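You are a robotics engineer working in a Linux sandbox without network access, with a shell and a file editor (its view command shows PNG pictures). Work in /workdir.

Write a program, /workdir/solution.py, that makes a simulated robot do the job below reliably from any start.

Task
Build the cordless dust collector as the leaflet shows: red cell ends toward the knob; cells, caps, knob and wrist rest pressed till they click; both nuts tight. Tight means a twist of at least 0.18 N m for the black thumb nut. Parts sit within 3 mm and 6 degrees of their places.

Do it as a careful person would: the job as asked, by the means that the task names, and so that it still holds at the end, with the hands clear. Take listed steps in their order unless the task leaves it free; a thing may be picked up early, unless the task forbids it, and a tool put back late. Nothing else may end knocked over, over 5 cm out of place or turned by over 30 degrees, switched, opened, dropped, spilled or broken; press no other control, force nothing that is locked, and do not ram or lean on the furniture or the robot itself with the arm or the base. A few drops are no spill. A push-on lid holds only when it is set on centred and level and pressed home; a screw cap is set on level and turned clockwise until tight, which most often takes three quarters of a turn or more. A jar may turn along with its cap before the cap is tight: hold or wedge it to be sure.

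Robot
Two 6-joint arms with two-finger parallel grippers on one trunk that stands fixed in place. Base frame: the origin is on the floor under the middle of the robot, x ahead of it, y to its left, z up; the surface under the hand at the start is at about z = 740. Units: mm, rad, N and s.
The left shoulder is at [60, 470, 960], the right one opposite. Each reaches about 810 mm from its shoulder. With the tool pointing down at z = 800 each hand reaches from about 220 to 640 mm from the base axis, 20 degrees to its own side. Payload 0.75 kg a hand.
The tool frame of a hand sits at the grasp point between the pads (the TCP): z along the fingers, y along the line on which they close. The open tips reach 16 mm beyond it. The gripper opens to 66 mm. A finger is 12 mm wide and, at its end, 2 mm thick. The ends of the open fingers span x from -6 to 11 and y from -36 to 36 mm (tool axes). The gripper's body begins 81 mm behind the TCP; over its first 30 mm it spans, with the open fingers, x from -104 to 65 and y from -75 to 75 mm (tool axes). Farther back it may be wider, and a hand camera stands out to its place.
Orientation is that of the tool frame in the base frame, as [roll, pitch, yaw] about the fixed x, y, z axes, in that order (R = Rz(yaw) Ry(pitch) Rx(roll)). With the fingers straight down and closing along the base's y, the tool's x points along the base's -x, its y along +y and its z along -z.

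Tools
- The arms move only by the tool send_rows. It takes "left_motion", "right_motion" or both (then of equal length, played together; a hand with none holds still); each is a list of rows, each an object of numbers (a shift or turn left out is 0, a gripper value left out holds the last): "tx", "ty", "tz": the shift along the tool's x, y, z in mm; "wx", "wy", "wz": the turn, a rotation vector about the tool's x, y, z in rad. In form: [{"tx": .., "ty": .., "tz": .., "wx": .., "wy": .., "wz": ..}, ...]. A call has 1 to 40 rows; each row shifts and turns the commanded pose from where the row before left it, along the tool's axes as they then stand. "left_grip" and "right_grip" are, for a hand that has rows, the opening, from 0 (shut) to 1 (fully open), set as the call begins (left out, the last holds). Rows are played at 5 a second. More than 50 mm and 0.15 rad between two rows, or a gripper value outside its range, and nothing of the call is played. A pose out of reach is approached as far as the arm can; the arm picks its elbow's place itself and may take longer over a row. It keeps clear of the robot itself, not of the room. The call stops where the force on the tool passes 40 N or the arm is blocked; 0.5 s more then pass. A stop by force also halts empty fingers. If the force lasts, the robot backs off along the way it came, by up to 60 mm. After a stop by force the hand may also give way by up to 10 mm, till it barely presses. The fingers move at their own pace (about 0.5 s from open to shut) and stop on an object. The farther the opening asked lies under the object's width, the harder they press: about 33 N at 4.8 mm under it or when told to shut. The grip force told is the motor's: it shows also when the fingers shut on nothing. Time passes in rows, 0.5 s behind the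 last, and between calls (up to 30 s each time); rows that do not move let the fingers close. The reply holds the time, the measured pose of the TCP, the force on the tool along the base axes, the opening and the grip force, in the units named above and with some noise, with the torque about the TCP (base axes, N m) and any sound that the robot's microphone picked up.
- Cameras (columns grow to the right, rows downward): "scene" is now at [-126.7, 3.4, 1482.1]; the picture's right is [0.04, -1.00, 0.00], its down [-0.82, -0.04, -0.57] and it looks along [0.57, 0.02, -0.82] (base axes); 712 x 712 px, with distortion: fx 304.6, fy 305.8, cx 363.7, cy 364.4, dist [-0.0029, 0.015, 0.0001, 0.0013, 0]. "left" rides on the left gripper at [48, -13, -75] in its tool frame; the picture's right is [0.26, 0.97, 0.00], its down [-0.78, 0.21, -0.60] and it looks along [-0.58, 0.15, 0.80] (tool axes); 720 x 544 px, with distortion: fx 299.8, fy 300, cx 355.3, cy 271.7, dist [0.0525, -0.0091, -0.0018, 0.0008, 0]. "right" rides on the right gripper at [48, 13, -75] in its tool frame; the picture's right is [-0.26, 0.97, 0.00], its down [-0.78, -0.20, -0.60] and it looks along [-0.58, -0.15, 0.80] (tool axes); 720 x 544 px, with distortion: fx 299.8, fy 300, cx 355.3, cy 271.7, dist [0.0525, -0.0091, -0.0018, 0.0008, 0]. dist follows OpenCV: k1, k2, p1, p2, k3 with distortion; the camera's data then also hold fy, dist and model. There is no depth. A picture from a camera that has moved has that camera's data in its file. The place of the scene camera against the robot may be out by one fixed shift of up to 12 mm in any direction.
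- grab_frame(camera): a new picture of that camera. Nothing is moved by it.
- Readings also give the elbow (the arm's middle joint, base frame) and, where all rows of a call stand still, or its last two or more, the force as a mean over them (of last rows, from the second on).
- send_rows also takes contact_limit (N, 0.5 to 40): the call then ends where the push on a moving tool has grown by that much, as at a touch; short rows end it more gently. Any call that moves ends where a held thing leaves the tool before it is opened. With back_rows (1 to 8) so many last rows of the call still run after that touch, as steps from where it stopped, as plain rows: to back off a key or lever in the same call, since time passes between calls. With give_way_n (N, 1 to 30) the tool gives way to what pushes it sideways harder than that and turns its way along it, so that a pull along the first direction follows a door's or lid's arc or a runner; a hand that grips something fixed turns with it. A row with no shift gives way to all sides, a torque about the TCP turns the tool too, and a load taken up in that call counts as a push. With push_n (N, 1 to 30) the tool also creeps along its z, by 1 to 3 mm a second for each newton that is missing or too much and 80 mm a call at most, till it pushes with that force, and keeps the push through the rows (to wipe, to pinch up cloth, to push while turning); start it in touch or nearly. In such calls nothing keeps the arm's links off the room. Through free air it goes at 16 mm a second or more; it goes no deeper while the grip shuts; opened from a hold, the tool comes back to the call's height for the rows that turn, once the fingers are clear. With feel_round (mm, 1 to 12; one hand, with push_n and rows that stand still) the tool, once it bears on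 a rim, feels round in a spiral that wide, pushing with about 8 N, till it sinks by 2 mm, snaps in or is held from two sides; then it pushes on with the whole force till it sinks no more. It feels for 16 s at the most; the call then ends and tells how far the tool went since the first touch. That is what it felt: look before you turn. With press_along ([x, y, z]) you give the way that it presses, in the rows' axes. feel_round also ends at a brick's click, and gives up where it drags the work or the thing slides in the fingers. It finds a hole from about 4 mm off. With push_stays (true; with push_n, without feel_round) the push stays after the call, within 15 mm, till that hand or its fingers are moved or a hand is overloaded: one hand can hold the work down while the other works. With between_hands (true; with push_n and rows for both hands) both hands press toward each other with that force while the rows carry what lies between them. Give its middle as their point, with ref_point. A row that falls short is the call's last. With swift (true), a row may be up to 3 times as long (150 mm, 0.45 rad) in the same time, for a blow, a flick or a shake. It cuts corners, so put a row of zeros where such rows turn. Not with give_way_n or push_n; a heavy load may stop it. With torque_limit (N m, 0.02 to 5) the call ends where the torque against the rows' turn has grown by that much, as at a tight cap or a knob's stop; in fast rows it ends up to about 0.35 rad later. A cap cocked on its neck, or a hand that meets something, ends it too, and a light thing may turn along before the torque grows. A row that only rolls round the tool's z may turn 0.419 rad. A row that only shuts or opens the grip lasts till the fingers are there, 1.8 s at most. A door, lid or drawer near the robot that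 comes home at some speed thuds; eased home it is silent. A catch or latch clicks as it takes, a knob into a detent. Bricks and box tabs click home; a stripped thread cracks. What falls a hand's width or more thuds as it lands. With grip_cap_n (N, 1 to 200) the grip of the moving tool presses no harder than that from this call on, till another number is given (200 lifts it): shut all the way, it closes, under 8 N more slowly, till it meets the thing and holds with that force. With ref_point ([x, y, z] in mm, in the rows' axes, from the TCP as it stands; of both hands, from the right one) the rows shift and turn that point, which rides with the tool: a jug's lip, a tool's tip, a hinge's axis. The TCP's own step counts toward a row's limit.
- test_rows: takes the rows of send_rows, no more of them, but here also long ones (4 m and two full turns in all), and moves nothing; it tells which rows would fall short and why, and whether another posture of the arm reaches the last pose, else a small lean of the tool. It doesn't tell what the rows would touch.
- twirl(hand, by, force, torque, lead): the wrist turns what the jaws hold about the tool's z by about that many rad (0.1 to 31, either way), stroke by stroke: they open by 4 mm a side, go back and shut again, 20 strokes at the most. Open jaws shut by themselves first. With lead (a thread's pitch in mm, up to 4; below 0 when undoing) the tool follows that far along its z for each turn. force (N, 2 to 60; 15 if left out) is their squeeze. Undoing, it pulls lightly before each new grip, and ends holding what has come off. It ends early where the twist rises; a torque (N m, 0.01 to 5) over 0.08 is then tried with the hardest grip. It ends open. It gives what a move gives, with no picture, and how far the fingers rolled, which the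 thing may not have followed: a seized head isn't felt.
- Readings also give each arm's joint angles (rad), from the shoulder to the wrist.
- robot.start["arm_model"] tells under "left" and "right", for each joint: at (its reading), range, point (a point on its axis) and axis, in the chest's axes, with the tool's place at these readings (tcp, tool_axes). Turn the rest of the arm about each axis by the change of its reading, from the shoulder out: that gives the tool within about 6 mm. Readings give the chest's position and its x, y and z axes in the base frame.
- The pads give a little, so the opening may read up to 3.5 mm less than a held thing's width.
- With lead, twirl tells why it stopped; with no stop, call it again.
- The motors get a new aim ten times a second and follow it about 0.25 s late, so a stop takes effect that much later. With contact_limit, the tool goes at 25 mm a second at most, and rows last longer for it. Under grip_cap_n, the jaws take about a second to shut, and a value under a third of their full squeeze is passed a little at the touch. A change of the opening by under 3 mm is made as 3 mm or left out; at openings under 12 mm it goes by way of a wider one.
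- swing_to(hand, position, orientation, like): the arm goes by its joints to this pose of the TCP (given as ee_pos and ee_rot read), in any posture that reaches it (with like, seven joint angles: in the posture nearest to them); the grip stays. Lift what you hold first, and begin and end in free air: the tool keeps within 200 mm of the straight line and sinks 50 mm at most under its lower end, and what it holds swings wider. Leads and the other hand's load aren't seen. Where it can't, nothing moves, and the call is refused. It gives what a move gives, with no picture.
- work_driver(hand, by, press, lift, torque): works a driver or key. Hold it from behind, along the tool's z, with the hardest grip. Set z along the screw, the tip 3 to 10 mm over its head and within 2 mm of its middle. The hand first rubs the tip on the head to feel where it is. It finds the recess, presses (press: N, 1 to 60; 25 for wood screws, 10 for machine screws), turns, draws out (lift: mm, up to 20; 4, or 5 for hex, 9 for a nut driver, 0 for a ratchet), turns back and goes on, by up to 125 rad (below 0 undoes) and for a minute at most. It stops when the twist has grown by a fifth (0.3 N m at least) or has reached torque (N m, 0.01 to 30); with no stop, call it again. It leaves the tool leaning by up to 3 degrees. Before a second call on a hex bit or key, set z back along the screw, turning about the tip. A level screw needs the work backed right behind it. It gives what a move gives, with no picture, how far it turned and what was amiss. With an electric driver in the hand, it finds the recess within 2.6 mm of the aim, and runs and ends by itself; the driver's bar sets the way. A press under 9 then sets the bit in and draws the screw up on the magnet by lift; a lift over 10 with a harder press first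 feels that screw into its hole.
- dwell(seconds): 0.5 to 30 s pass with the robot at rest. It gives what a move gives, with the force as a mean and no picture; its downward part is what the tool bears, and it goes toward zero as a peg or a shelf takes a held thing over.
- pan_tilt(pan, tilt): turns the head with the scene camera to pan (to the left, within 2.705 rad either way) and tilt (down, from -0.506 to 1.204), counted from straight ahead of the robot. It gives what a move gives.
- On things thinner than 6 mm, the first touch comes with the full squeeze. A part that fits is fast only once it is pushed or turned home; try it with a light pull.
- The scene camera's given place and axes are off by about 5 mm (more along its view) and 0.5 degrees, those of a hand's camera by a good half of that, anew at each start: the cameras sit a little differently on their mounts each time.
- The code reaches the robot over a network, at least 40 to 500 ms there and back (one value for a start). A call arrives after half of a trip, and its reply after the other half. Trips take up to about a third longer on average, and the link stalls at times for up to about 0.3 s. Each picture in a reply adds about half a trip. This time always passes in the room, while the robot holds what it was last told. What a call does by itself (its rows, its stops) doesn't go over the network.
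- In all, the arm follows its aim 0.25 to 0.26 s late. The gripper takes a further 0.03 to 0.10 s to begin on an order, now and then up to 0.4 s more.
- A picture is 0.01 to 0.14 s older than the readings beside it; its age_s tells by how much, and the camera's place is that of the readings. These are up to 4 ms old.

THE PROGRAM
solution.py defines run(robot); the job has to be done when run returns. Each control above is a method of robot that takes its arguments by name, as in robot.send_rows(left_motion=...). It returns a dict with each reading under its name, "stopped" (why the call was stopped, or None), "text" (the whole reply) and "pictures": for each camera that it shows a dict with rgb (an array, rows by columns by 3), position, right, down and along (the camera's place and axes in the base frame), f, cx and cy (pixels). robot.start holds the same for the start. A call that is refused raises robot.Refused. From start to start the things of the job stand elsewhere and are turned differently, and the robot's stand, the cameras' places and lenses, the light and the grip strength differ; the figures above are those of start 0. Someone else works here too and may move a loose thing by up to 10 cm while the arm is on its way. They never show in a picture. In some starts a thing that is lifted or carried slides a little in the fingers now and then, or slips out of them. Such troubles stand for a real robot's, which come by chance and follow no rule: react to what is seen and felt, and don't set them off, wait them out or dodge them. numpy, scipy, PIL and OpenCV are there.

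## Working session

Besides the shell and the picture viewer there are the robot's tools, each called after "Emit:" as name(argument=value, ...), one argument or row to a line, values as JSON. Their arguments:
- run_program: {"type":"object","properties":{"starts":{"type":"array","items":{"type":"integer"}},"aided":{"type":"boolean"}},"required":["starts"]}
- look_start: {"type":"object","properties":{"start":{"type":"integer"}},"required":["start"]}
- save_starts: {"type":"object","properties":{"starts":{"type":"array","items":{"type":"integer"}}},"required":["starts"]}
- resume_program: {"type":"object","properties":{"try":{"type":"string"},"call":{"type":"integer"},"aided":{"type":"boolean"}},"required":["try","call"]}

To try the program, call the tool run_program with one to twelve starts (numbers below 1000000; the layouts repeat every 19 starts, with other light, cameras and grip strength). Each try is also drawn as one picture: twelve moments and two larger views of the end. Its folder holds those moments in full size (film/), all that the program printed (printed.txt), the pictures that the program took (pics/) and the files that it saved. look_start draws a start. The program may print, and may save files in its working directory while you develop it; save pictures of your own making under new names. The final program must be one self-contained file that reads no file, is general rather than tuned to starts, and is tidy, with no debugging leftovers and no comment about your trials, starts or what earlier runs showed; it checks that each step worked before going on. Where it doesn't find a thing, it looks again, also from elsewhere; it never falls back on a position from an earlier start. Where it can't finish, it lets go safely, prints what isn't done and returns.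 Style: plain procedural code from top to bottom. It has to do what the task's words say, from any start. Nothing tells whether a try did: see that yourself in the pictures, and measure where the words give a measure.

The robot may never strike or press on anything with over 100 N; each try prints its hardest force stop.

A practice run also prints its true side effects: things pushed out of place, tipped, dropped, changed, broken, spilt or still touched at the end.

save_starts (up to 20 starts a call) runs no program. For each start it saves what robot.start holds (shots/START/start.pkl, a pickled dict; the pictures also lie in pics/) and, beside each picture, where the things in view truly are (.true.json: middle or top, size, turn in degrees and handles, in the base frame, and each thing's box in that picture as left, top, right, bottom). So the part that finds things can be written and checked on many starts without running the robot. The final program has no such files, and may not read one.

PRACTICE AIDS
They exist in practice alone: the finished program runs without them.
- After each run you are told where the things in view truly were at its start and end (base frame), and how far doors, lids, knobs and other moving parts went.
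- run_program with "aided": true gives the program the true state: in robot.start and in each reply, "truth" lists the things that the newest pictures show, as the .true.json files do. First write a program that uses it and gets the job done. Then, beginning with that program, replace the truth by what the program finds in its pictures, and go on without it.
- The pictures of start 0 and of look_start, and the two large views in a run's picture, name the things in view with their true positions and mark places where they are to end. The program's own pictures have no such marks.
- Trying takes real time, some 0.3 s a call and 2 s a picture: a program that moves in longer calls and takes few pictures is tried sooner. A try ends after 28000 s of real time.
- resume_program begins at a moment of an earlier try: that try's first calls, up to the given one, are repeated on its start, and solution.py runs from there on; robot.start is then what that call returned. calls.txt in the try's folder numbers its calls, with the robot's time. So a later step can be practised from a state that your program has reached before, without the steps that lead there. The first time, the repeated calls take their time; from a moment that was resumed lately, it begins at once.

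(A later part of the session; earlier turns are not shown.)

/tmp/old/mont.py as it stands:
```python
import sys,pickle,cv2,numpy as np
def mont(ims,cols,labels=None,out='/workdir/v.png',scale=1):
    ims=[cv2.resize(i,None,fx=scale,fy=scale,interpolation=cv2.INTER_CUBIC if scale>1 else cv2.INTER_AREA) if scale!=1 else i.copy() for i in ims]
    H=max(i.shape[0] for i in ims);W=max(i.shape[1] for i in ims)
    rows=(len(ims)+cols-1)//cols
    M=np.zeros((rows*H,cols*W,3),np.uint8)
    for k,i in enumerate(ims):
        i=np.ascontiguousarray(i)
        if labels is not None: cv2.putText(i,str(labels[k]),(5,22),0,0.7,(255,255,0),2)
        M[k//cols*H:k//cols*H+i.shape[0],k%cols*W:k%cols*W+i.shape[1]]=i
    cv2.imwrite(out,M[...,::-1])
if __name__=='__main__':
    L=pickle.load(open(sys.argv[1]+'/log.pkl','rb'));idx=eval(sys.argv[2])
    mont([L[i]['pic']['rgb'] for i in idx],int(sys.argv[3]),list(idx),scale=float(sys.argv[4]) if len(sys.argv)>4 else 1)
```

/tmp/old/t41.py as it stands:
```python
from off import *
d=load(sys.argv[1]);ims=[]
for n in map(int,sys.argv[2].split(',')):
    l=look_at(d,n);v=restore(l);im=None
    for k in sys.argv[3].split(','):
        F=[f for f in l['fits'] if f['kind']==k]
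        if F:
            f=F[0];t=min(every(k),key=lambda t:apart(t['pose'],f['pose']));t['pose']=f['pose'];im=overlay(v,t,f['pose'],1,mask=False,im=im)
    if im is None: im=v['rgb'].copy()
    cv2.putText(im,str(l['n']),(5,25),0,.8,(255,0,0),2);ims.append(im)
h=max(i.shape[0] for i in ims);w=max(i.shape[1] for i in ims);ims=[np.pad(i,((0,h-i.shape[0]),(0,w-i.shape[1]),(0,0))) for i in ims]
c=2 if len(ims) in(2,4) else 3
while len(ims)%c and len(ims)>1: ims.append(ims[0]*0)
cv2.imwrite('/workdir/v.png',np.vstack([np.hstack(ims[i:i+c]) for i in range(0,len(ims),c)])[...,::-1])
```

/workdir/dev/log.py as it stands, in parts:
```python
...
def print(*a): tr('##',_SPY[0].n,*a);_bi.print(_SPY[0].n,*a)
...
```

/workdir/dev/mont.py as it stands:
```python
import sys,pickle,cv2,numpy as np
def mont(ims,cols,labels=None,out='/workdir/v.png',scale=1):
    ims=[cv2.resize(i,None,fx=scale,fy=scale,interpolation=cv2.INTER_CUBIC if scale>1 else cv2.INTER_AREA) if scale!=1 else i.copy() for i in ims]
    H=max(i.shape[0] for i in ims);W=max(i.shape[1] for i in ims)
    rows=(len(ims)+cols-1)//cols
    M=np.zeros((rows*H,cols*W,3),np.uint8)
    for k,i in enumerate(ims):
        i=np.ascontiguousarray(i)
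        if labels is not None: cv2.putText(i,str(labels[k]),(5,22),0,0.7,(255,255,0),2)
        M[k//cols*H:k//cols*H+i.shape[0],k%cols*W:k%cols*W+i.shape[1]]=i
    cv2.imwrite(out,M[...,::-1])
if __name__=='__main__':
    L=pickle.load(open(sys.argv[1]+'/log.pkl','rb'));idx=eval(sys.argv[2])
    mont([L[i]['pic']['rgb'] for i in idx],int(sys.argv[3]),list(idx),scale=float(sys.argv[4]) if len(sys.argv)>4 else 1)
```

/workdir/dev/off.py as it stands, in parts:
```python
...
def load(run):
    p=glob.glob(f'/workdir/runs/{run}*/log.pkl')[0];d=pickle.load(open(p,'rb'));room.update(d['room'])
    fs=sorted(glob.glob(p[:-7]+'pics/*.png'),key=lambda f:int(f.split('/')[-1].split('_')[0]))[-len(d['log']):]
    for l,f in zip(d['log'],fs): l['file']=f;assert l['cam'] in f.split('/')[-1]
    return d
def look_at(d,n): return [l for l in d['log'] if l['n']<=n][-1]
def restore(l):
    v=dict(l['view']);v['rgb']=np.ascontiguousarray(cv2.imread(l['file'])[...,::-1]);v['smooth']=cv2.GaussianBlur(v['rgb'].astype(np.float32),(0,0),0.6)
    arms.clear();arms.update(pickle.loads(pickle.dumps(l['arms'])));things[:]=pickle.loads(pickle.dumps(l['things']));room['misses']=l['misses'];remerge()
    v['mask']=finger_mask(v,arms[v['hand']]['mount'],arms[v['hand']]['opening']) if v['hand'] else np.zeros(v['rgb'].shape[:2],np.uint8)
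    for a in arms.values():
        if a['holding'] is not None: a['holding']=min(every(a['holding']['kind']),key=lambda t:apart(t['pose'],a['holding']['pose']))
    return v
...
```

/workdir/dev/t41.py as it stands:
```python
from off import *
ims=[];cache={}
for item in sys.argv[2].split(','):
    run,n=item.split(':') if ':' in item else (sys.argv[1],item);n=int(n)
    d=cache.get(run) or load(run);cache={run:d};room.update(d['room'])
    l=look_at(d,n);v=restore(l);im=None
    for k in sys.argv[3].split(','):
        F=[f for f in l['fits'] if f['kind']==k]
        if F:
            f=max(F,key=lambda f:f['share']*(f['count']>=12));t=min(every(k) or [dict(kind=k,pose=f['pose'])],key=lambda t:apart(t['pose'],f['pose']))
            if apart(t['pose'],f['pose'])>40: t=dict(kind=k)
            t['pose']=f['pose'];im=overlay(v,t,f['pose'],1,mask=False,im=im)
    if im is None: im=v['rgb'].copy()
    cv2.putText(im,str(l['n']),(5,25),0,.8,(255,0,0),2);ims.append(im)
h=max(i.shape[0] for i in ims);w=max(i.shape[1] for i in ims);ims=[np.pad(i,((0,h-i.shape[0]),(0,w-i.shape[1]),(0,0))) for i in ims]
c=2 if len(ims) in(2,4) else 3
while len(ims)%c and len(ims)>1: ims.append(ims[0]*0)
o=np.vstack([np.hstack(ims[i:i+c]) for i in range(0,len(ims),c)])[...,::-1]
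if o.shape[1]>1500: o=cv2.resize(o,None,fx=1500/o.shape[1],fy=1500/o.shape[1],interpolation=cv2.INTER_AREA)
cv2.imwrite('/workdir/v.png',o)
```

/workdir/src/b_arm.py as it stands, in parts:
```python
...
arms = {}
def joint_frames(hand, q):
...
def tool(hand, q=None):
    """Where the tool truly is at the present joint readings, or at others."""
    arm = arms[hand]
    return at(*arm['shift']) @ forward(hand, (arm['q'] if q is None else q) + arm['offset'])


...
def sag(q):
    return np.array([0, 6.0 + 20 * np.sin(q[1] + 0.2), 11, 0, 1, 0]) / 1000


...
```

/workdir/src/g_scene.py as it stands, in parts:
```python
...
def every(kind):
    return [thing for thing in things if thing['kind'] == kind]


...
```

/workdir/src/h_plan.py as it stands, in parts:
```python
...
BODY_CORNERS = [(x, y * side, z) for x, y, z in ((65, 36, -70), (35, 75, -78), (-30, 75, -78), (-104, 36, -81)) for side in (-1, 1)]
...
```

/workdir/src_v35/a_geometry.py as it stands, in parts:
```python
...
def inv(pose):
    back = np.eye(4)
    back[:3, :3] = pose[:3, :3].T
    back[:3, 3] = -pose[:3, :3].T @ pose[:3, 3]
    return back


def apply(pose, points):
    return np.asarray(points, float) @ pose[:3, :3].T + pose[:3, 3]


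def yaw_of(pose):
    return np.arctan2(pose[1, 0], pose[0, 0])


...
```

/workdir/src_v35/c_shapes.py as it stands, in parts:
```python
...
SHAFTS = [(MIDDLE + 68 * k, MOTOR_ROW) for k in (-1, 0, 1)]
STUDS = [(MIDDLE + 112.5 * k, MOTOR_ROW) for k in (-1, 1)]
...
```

View /workdir/v.png

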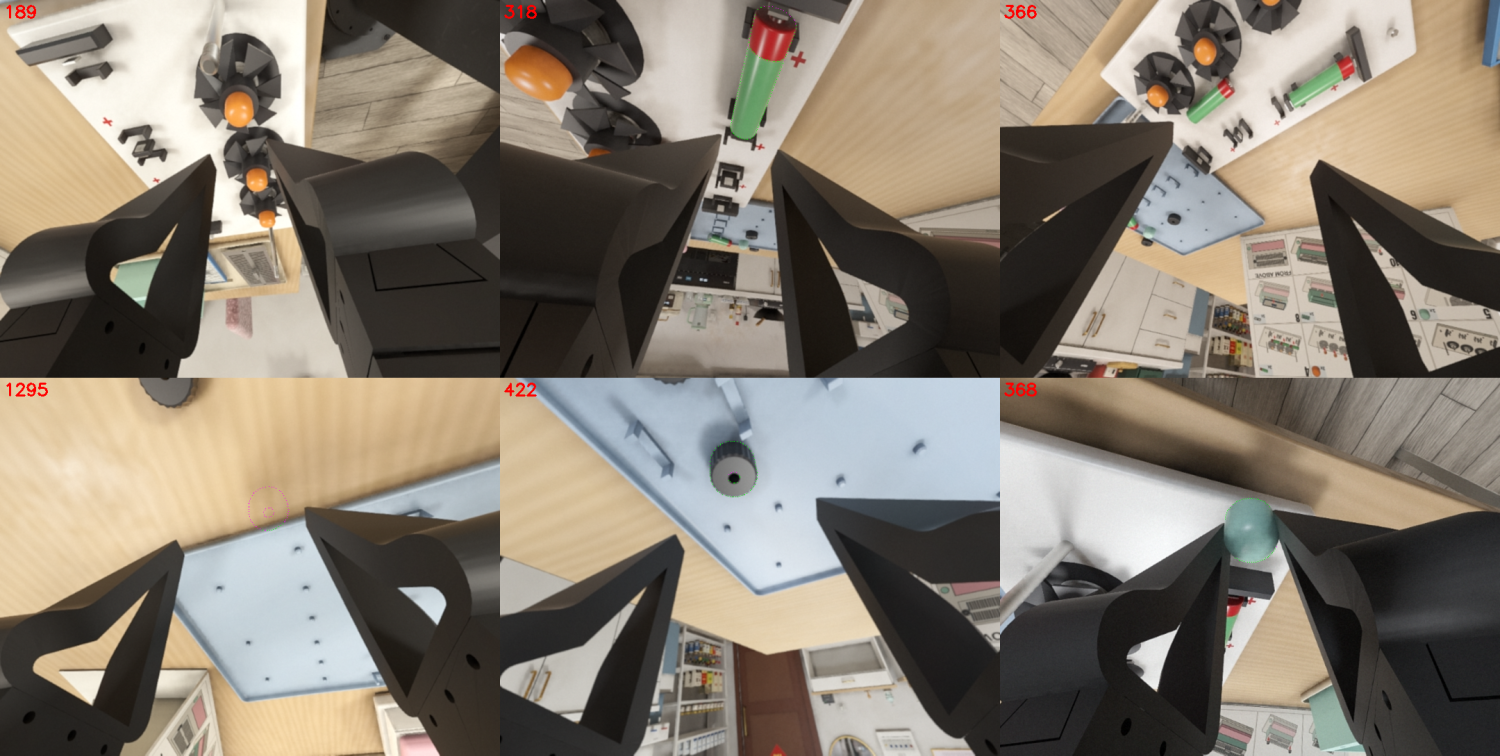

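```bash
cd /workdir/dev && cat t42.py; python3 t42.py 038_start46 366 378 right | cut -c1-230; python3 t42.py 038_start49 1274 1279 left | cut -c1-230;  python3 t41.py 038_start49 192,322,369,1286 cell,nut
```

```text
from off import *
d=load(sys.argv[1]);lo,hi=map(int,sys.argv[2:4])
for c in d['calls']:
    if lo<=c['n']<=hi:
        r=c['reply'];h=sys.argv[4]
        print(c['n'],c['name'],{k:v for k,v in c['args'].items() if k not in('position','like','orientation')},r.get('clock'),r.get(h+'_ee_pos'),r.get(h+'_joint angles'),r.get(h+'_opening'),r.get(h+'_wrist_force'),r.get('stopped'))
for p in d['plays']:
    if lo<=p['n']<=hi: print(p['n'],p['q0'],p['aims'][-1],p['trim']*1000)
366 grab_frame {'camera': 'right'} None None None None None None
367 send_rows {} 544.3 [252.6, 105.8, 786.0] [1.274, 1.079, 0.0, 0.714, -0.086, 1.241, 0.682] 22.4 [-7.0, -18.8, 6.7] None
368 grab_frame {'camera': 'right'} None None None None None None
369 send_rows {} 545.2 [252.5, 106.1, 786.0] [1.274, 1.084, 0.0, 0.702, -0.086, 1.251, 0.667] 22.4 [-8.4, -17.7, 5.8] None
370 send_rows {} 546.0 [252.6, 106.2, 786.0] [1.274, 1.086, 0.0, 0.7, -0.086, 1.251, 0.663] 22.4 [-7.0, -6.9, 11.5] None
371 send_rows {} 546.8 [252.6, 106.2, 786.1] [1.276, 1.086, 0.0, 0.7, -0.087, 1.251, 0.667] 22.4 [-9.2, -13.3, 9.9] None
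372 send_rows {} 548.6 [253.8, 104.9, 775.9] [1.276, 1.1, 0.0, 0.703, -0.096, 1.239, 0.668] 22.2 [-8.7, -10.7, 8.7] None
373 send_rows {} 549.9 [254.9, 106.2, 775.8] [1.271, 1.096, 0.0, 0.712, -0.087, 1.222, 0.665] 22.2 [-3.0, 2.2, 11.8] None
374 send_rows {} 551.1 [255.2, 106.3, 775.5] [1.271, 1.098, 0.0, 0.71, -0.086, 1.222, 0.667] 22.2 [-7.6, -12.5, 23.0] None
375 send_rows {} 552.3 [255.4, 106.3, 775.3] [1.267, 1.098, 0.0, 0.712, -0.073, 1.22, 0.667] 22.2 [-8.1, -13.3, 29.7] None
376 send_rows {} 553.5 [256.0, 106.1, 773.3] [1.262, 1.107, 0.0, 0.696, -0.063, 1.23, 0.663] 22.2 [-7.7, -13.4, 34.8] None
377 send_rows {} 555.0 [255.2, 106.1, 773.2] [1.264, 1.112, 0.0, 0.688, -0.061, 1.239, 0.661] 22.0 [1.0, 2.4, 2.2] stopped in row 3 (right hand): the force on the tool passed its limit at 42 N (the readings are from after the stop
378 send_rows {} 556.1 [255.2, 106.1, 773.2] [1.264, 1.112, 0.0, 0.688, -0.063, 1.241, 0.661] 22.0 [0.0, 2.6, 0.3] None
367 [ 1.27  1.05  0.69 -0.1   1.28  0.69] [ 1.26  1.11  0.62 -0.1   1.27  0.68] [  5.29  30.   -30.    -3.77  30.     4.21]
369 [ 1.27  1.08  0.71 -0.09  1.24  0.68] [ 1.25  1.11  0.63 -0.1   1.28  0.66] [ -5.82  30.   -30.    -3.77  30.    -0.17]
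370 [ 1.28  1.08  0.7  -0.09  1.25  0.67] [ 1.24  1.11  0.63 -0.11  1.27  0.66] [-17.43  30.   -30.    -8.91  30.    -1.24]
371 [ 1.27  1.08  0.7  -0.09  1.25  0.66] [ 1.23  1.11  0.63 -0.11  1.26  0.67] [-18.93  30.   -30.   -14.7   25.57   0.02]
372 [ 1.28  1.08  0.7  -0.09  1.25  0.67] [ 1.23  1.12  0.63 -0.12  1.25  0.67] [-20.43  30.   -30.   -16.2   24.07  -0.61]
373 [ 1.28  1.1   0.7  -0.1   1.24  0.67] [ 1.24  1.13  0.65 -0.1   1.26  0.67] [-20.43  30.   -30.   -16.2   24.07  -0.61]
374 [ 1.27  1.1   0.71 -0.09  1.22  0.67] [ 1.24  1.15  0.66 -0.09  1.25  0.67] [-20.43  30.   -30.   -16.2   24.07  -0.61]
375 [ 1.27  1.1   0.71 -0.09  1.22  0.67] [ 1.24  1.17  0.68 -0.08  1.26  0.67] [-20.43  30.   -30.   -16.2   24.07  -0.61]
376 [ 1.27  1.1   0.71 -0.07  1.22  0.67] [ 1.24  1.19  0.69 -0.06  1.26  0.67] [-20.43  30.   -30.   -16.2   24.07  -0.61]
377 [ 1.26  1.11  0.7  -0.06  1.23  0.66] [ 1.24  1.2   0.7  -0.05  1.27  0.67] [-20.43  30.   -30.   -16.2   24.07  -0.61]
378 [ 1.26  1.11  0.69 -0.06  1.24  0.66] [ 1.24  1.12  0.65 -0.08  1.26  0.66] [-20.43  30.   -30.   -16.2   24.07  -0.61]
1274 send_rows {} 2371.4 [370.8, 131.7, 856.9] [0.846, 0.497, 0.0, 1.555, -0.047, 1.101, 2.789] 37.1 [0.6, -1.4, 3.0] None
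1275 send_rows {'left_grip': 0.0} 2372.7 [370.5, 131.6, 856.5] [0.846, 0.497, 0.0, 1.555, -0.045, 1.1, 2.786] 24.6 [2.4, -3.4, 0.9] None
1276 send_rows {'torque_limit': 0.22} 2385.1 [369.6, 132.8, 856.0] [0.843, 0.497, 0.0, 1.557, -0.04, 1.103, -0.014] 24.2 [1.4, -0.4, 5.0] None
1277 send_rows {'torque_limit': 0.22} 2397.1 [375.4, 131.2, 857.1] [0.84, 0.499, 0.0, 1.55, -0.049, 1.091, -2.604] 0.0 [-2.2, 2.7, -1.8] stopped in row 38 (left hand): the held thing left the tool; the commanded pose is now the me
1278 send_rows {'left_grip': 0.6666666666666666} 2398.6 [375.8, 131.6, 857.2] [0.84, 0.499, 0.0, 1.548, -0.052, 1.091, -2.597] 43.6 [-0.7, 0.9, 0.9] None
1279 send_rows {} 2399.5 [374.6, 132.4, 874.5] [0.84, 0.475, 0.0, 1.529, -0.049, 1.145, -2.595] 43.6 [-0.8, -0.5, -4.2] None
1274 [ 0.85  0.48  1.53 -0.04  1.15  2.79] [ 0.85  0.49  1.56 -0.04  1.1   2.78] [ 0.1  -2.22  5.81  0.   -3.27 -0.37]
1275 [ 0.85  0.5   1.55 -0.05  1.1   2.79] [ 0.85  0.48  1.55 -0.05  1.1   2.79] [ 0.1  -1.52  5.59  0.   -0.97 -0.99]
1277 [ 0.85  0.5   1.55 -0.05  1.1   2.79] [ 0.85  0.49  1.56 -0.04  1.1  -2.82] [ 0.1  -1.52  5.59  0.   -0.97 -0.99]
1278 [ 0.84  0.5   1.55 -0.05  1.09 -2.6 ] [ 0.84  0.48  1.54 -0.05  1.09 -2.6 ] [ 0.1  -1.52  5.59  0.   -0.97 -0.99]
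1279 [ 0.84  0.5   1.55 -0.05  1.09 -2.6 ] [ 0.84  0.44  1.51 -0.05  1.15 -2.6 ] [ 0.1  -1.52  5.59  0.   -0.97 -0.99]
```

View /workdir/v.png

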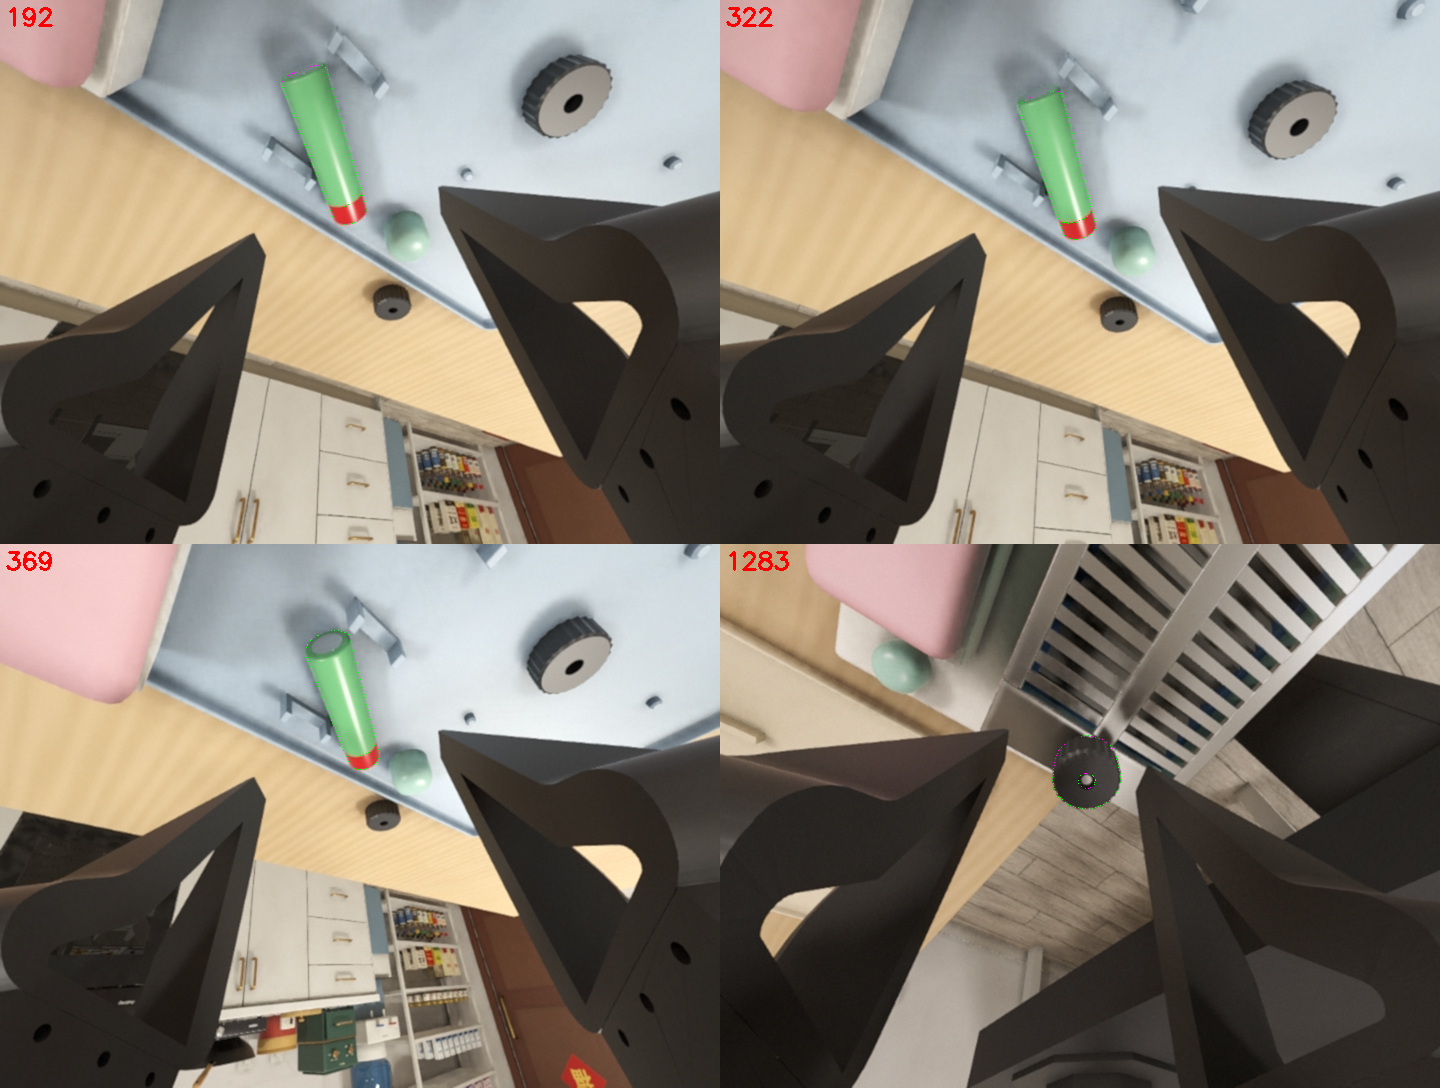

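```bash
cd /workdir/dev && cat > t61.py <<'E'
from off import *
d=load('038_start46');l=look_at(d,368);v=restore(l);h='right'
print(arms[h]['offset'],arms[h]['shift'])
T=tool(h);print(T);print(apply(T,BODY_CORNERS));print([f[:3,3] for f in joint_frames(h,arms[h]['q'])])
b=every('base')[0]['pose'];print(b[:3,3],np.degrees(yaw_of(b)));print('studs in tool',apply(inv(T)@b,[(*s,86.5) for s in STUDS]),'caps',apply(inv(T)@b,[(*s,45) for s in SHAFTS]))
print('knob',(inv(b)@T@arms[h]['hold'])[:3,3])
for c in d['calls']:
    if 361<=c['n']<=379 and 'right_ee_pos' in c['reply']: r=c['reply'];print(c['n'],r['right_ee_pos'],r['right_ee_rot'],r['right_wrist_force'],r['right_ft_torque'],r['right_elbow'])
for p in d['plays']:
    if 362<=p['n']<=369: print(p['n'],(p['aims'][-1]-p['q']+sag(p['q']))*1000,p['trim']*1000)
E
python3 t61.py; ls /workdir/runs/038_start46/film/; python3 t41.py 038_start46 366,368,382,391 base,knob
```

```text
[-0.01 -0.   -0.    0.    0.02  0.05] [ 1.46 -1.42 -0.55]
[[ -0.84  -0.53   0.11 259.4 ]
 [ -0.52   0.85   0.07  99.96]
 [ -0.12  -0.    -0.99 787.77]
 [  0.     0.     0.     1.  ]]
[[216.29  30.7  849.14]
 [178.19  91.8  849.1 ]
 [261.33  12.83 860.84]
 [181.97 140.12 860.75]
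 [316.05  46.96 868.95]
 [236.7  174.24 868.86]
 [357.4  118.7  881.13]
 [319.31 179.8  881.09]]
[array([  60., -470.,  960.]), array([  60., -470.,  960.]), array([ 145.74, -190.23, 1049.02]), array([231.56,  89.76, 983.92]), array([231.56,  89.76, 983.92]), array([231.56,  89.76, 983.92]), array([253.83, 105.87, 786.02])]
[398.25  51.25 758.93] -178.41596592950492
studs in tool [[-190.21 -215.19  -34.2 ]
 [   2.44 -101.48  -58.34]] caps [[-146.93 -192.73    2.21]
 [ -88.71 -158.36   -5.09]
 [ -30.49 -123.99  -12.39]]
knob [139.34 -51.15   9.39]
361 [498.9, -318.0, 760.3] [-3.129, 0.138, -1.519] [-4.2, -1.7, 0.6] [0.04, -0.04, 0.07] [283.1, -406.0, 1159.2]
362 [500.0, -317.0, 786.6] [-3.123, 0.141, -1.511] [1.9, 0.5, -4.3] [0.0, -0.06, 0.01] [272.1, -409.1, 1172.0]
364 [499.3, -317.3, 886.2] [-3.127, 0.138, -1.51] [0.1, -0.9, -5.1] [0.05, -0.06, 0.04] [235.2, -420.2, 1206.0]
365 [256.2, 108.2, 809.1] [3.137, 0.157, -2.538] [-0.3, 1.9, 2.4] [-0.11, 0.06, 0.05] [144.9, -193.1, 1058.0]
367 [252.6, 105.8, 786.0] [3.14, 0.138, -2.527] [-7.0, -18.8, 6.7] [0.02, -0.06, -0.11] [145.3, -190.1, 1049.1]
369 [252.5, 106.1, 786.0] [-3.14, 0.135, -2.511] [-8.4, -17.7, 5.8] [0.04, -0.04, -0.09] [146.1, -189.9, 1048.0]
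370 [252.6, 106.2, 786.0] [-3.14, 0.134, -2.508] [-7.0, -6.9, 11.5] [-0.36, 0.24, -0.05] [146.0, -190.0, 1047.0]
371 [252.6, 106.2, 786.1] [-3.14, 0.134, -2.511] [-9.2, -13.3, 9.9] [-0.26, 0.26, -0.02] [145.1, -190.1, 1047.0]
372 [253.8, 104.9, 775.9] [-3.127, 0.136, -2.508] [-8.7, -10.7, 8.7] [-0.32, 0.23, 0.03] [146.1, -188.1, 1042.9]
373 [254.9, 106.2, 775.8] [3.14, 0.14, -2.512] [-3.0, 2.2, 11.8] [0.2, -0.01, 0.1] [147.0, -188.8, 1044.2]
374 [255.2, 106.3, 775.5] [3.138, 0.139, -2.513] [-7.6, -12.5, 23.0] [0.06, -0.08, 0.21] [147.0, -188.8, 1044.2]
375 [255.4, 106.3, 775.3] [3.129, 0.133, -2.52] [-8.1, -13.3, 29.7] [-0.07, -0.06, 0.11] [147.9, -188.8, 1044.1]
376 [256.0, 106.1, 773.3] [3.124, 0.122, -2.526] [-7.7, -13.4, 34.8] [-0.23, -0.14, 0.03] [148.9, -189.0, 1041.1]
377 [255.2, 106.1, 773.2] [3.126, 0.119, -2.524] [1.0, 2.4, 2.2] [0.02, 0.08, 0.07] [149.1, -189.0, 1040.1]
378 [255.2, 106.1, 773.2] [3.126, 0.119, -2.524] [0.0, 2.6, 0.3] [-0.03, 0.1, 0.03] [149.1, -189.0, 1040.1]
379 [254.7, 106.4, 773.5] [3.126, 0.119, -2.524] [-1.0, -6.0, -0.2] [0.09, 0.06, -0.01] [148.8, -187.9, 1039.9]
362 [  4.68 -16.19 -19.02 -10.52  18.29  24.37] [  5.29  -4.8  -12.49  -3.9   12.36   9.21]
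364 [  5.25 -15.89 -26.98  -6.59  20.21  22.12] [  5.29  -3.47 -11.91  -5.47  13.64  14.41]
365 [  -7.87   69.98 -111.56   -7.79   62.13    3.43] [  5.29  -3.44 -16.45  -3.74  15.3   15.13]
367 [-16.22  56.37 -79.84  -8.    34.51  -9.6 ] [  5.29  30.   -30.    -3.77  30.     4.21]
369 [-28.17  51.96 -65.77 -16.34  27.4   -8.44] [ -5.82  30.   -30.    -3.77  30.    -0.17]
00_0s.png
01_44s.png
02_84s.png
03_138s.png
04_217s.png
05_301s.png
06_483s.png
07_628s.png
08_784s.png
09_973s.png
10_1142s.png
11_1377s.png
```

View /workdir/v.png

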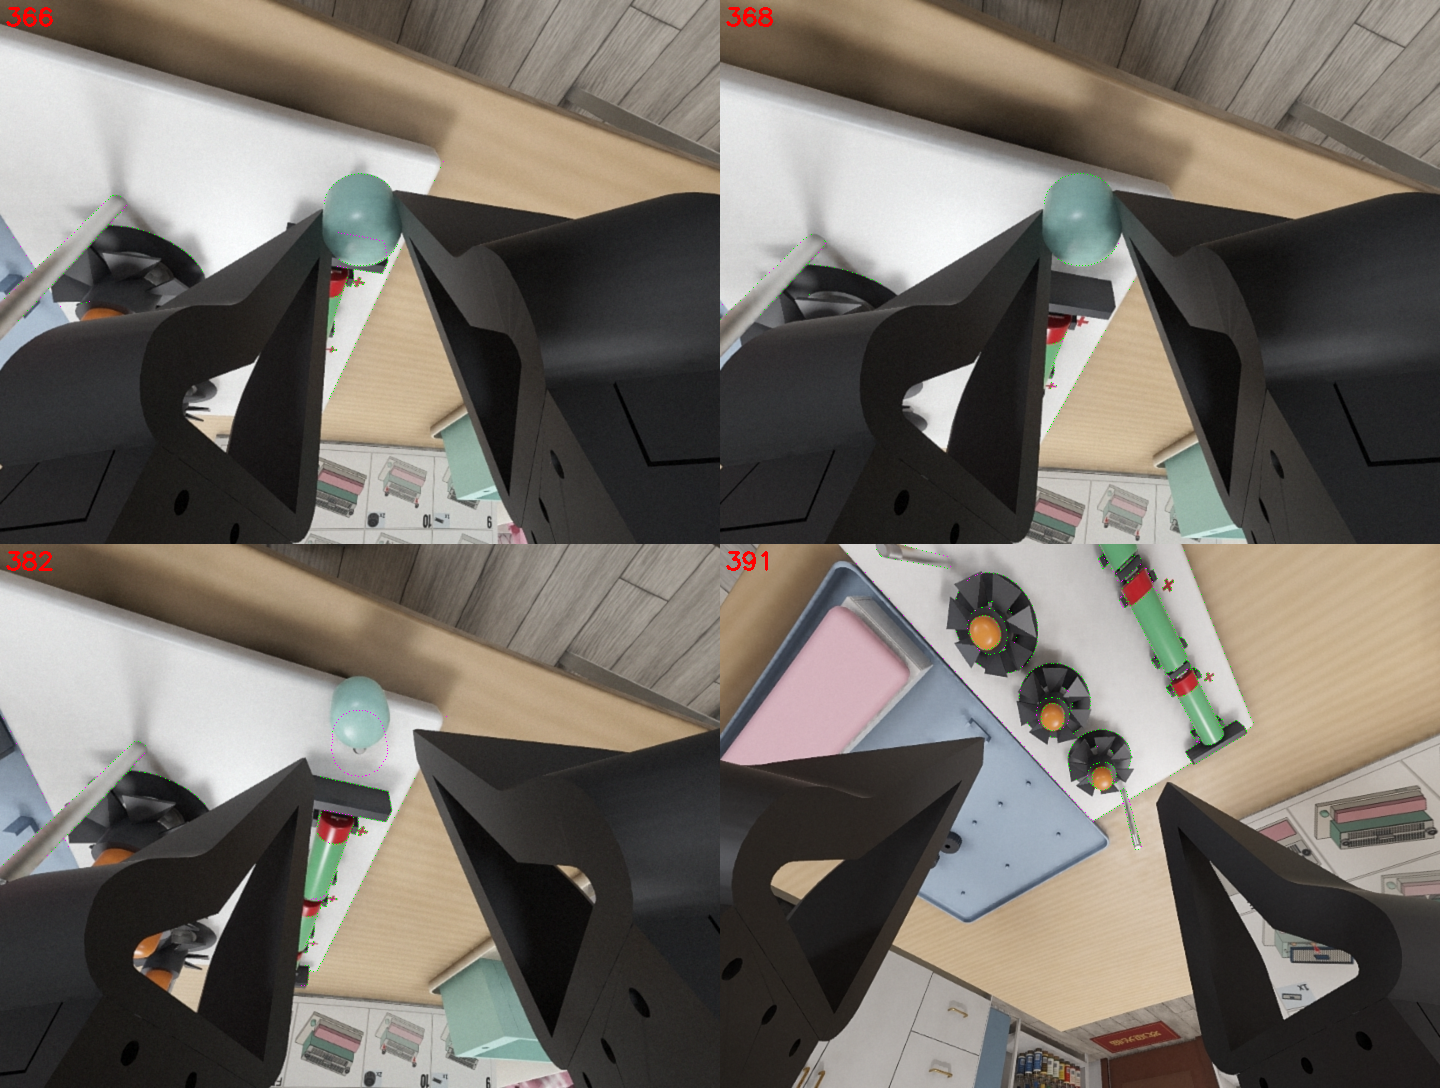

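```bash
cd /workdir && cat dev/ed.py; grep -h 'STOP.*heard' runs/03[4-8]*/trace.txt | head; cp -r src src_v38
```

```text
def sub(p,a,b):
    s=open(p).read();assert s.count(a)>=1,(p,a);open(p,'w').write(s.replace(a,b))
def cut(p,a,b,new):
    s=open(p).read();i=s.index(a);j=s.index(b,i) if b else len(s);open(p,'w').write(s[:i]+new+s[j:])
import glob
A,B,C,D,E,F,G,H,I,J=[glob.glob(f'/workdir/src/{c}_*.py')[0] for c in 'abcdefghij']
```

```bash
cd /workdir && for f in runs/03[58]*/trace.txt; do awk -v f=$(basename $(dirname $f)) '/^PLAN/{k=$2} /^  (push|sway)/{s=$0;gsub(/[][]/,"",s);split(s,a," ");if(a[4]^2+a[5]^2>20)print f,k,$0}' $f; done | grep -v '038_start49 cell' | cut -c1-120 | awk '{c[$1" "$2]++; if(c[$1" "$2]<=3)print}' | head -50
```

```text
035_start41 grille   push 5 433 [-7.8 -5.0 14.5] -> [-7.5 -4.5 11.2] F [-5.5 0.8 7.2]
035_start41 grille   sway 0.04 436 [-6.7 -5.9 8.4] -> [-3.6 -3.3 7.7 -0.3 -0.6 -1.0] F [0.5 -6.1 3.2]
035_start41 grille   sway 0.06 438 [-3.3 -4.3 7.6] -> [-2.2 -2.6 7.1 -0.1 -0.5 -0.7] F [0.2 -3.4 1.3]
035_start43 rest   push 10 380 [4.2 -3.4 0.3] -> [4.2 -3.9 -0.4] F [-2.4 -4.0 12.4]
035_start43 rest   push 18 381 [4.2 -3.9 -0.4] -> [4.3 -3.8 -0.5] F [-3.9 -6.9 20.2]
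035_start43 rest   push 26 382 [4.3 -3.8 -0.5] -> [4.4 -3.9 -0.5] F [-3.9 -5.0 27.7]
035_start44 housing   sway 0.06 497 [-0.0 -6.4 10.4] -> [-3.0 -7.1 10.5 -0.8 -0.1 -0.7] F [-5.9 3.5 3.9]
035_start44 housing   sway 0.04 514 [0.1 -4.6 16.3] -> [-6.4 -8.1 11.2 -0.8 0.9 -0.5] F [-9.6 7.1 1.9]
035_start44 housing   sway 0.06 516 [-2.1 -8.7 10.3] -> [-6.3 -11.0 10.8 -1.1 0.4 -1.2] F [-9.9 5.7 4.9]
035_start45 nut   push 4 445 [-6.0 -2.4 6.7] -> [-6.0 -2.4 6.7] F [4.7 6.0 23.7]
035_start55 rest   sway 0.06 324 [10.3 -6.0 8.1] -> [4.8 -5.2 2.9 -0.6 0.3 -0.8] F [-3.9 -8.4 0.6]
035_start55 rest   push 10 326 [4.8 -3.3 -0.5] -> [5.1 -3.2 -1.0] F [4.8 2.8 15.0]
035_start55 rest   push 18 327 [5.1 -3.2 -1.0] -> [5.2 -3.4 -1.3] F [3.3 0.3 20.2]
038_start46 knob   push 5 373 [-13.5 -3.6 -1.3] -> [-12.4 -2.3 -1.5] F [-3.0 2.2 11.8]
038_start46 knob   push 10 374 [-12.4 -2.3 -1.5] -> [-12.1 -2.2 -1.8] F [-7.6 -12.5 23.0]
038_start46 knob   push 18 375 [-12.1 -2.2 -1.8] -> [-12.0 -2.2 -2.0] F [-8.1 -13.3 29.7]
038_start55 grille   sway 0.04 426 [4.7 -0.8 7.4] -> [6.4 4.0 7.0 0.3 -0.5 0.2] F [7.0 -6.1 8.1]
038_start55 grille   sway 0.06 428 [6.5 2.8 6.7] -> [9.1 6.5 6.2 0.6 -0.9 0.2] F [10.9 -5.7 6.8]
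038_start55 grille   push 4 441 [-7.9 0.4 -1.4] -> [-5.3 -0.9 -1.8] F [-1.1 -1.2 10.3]
```

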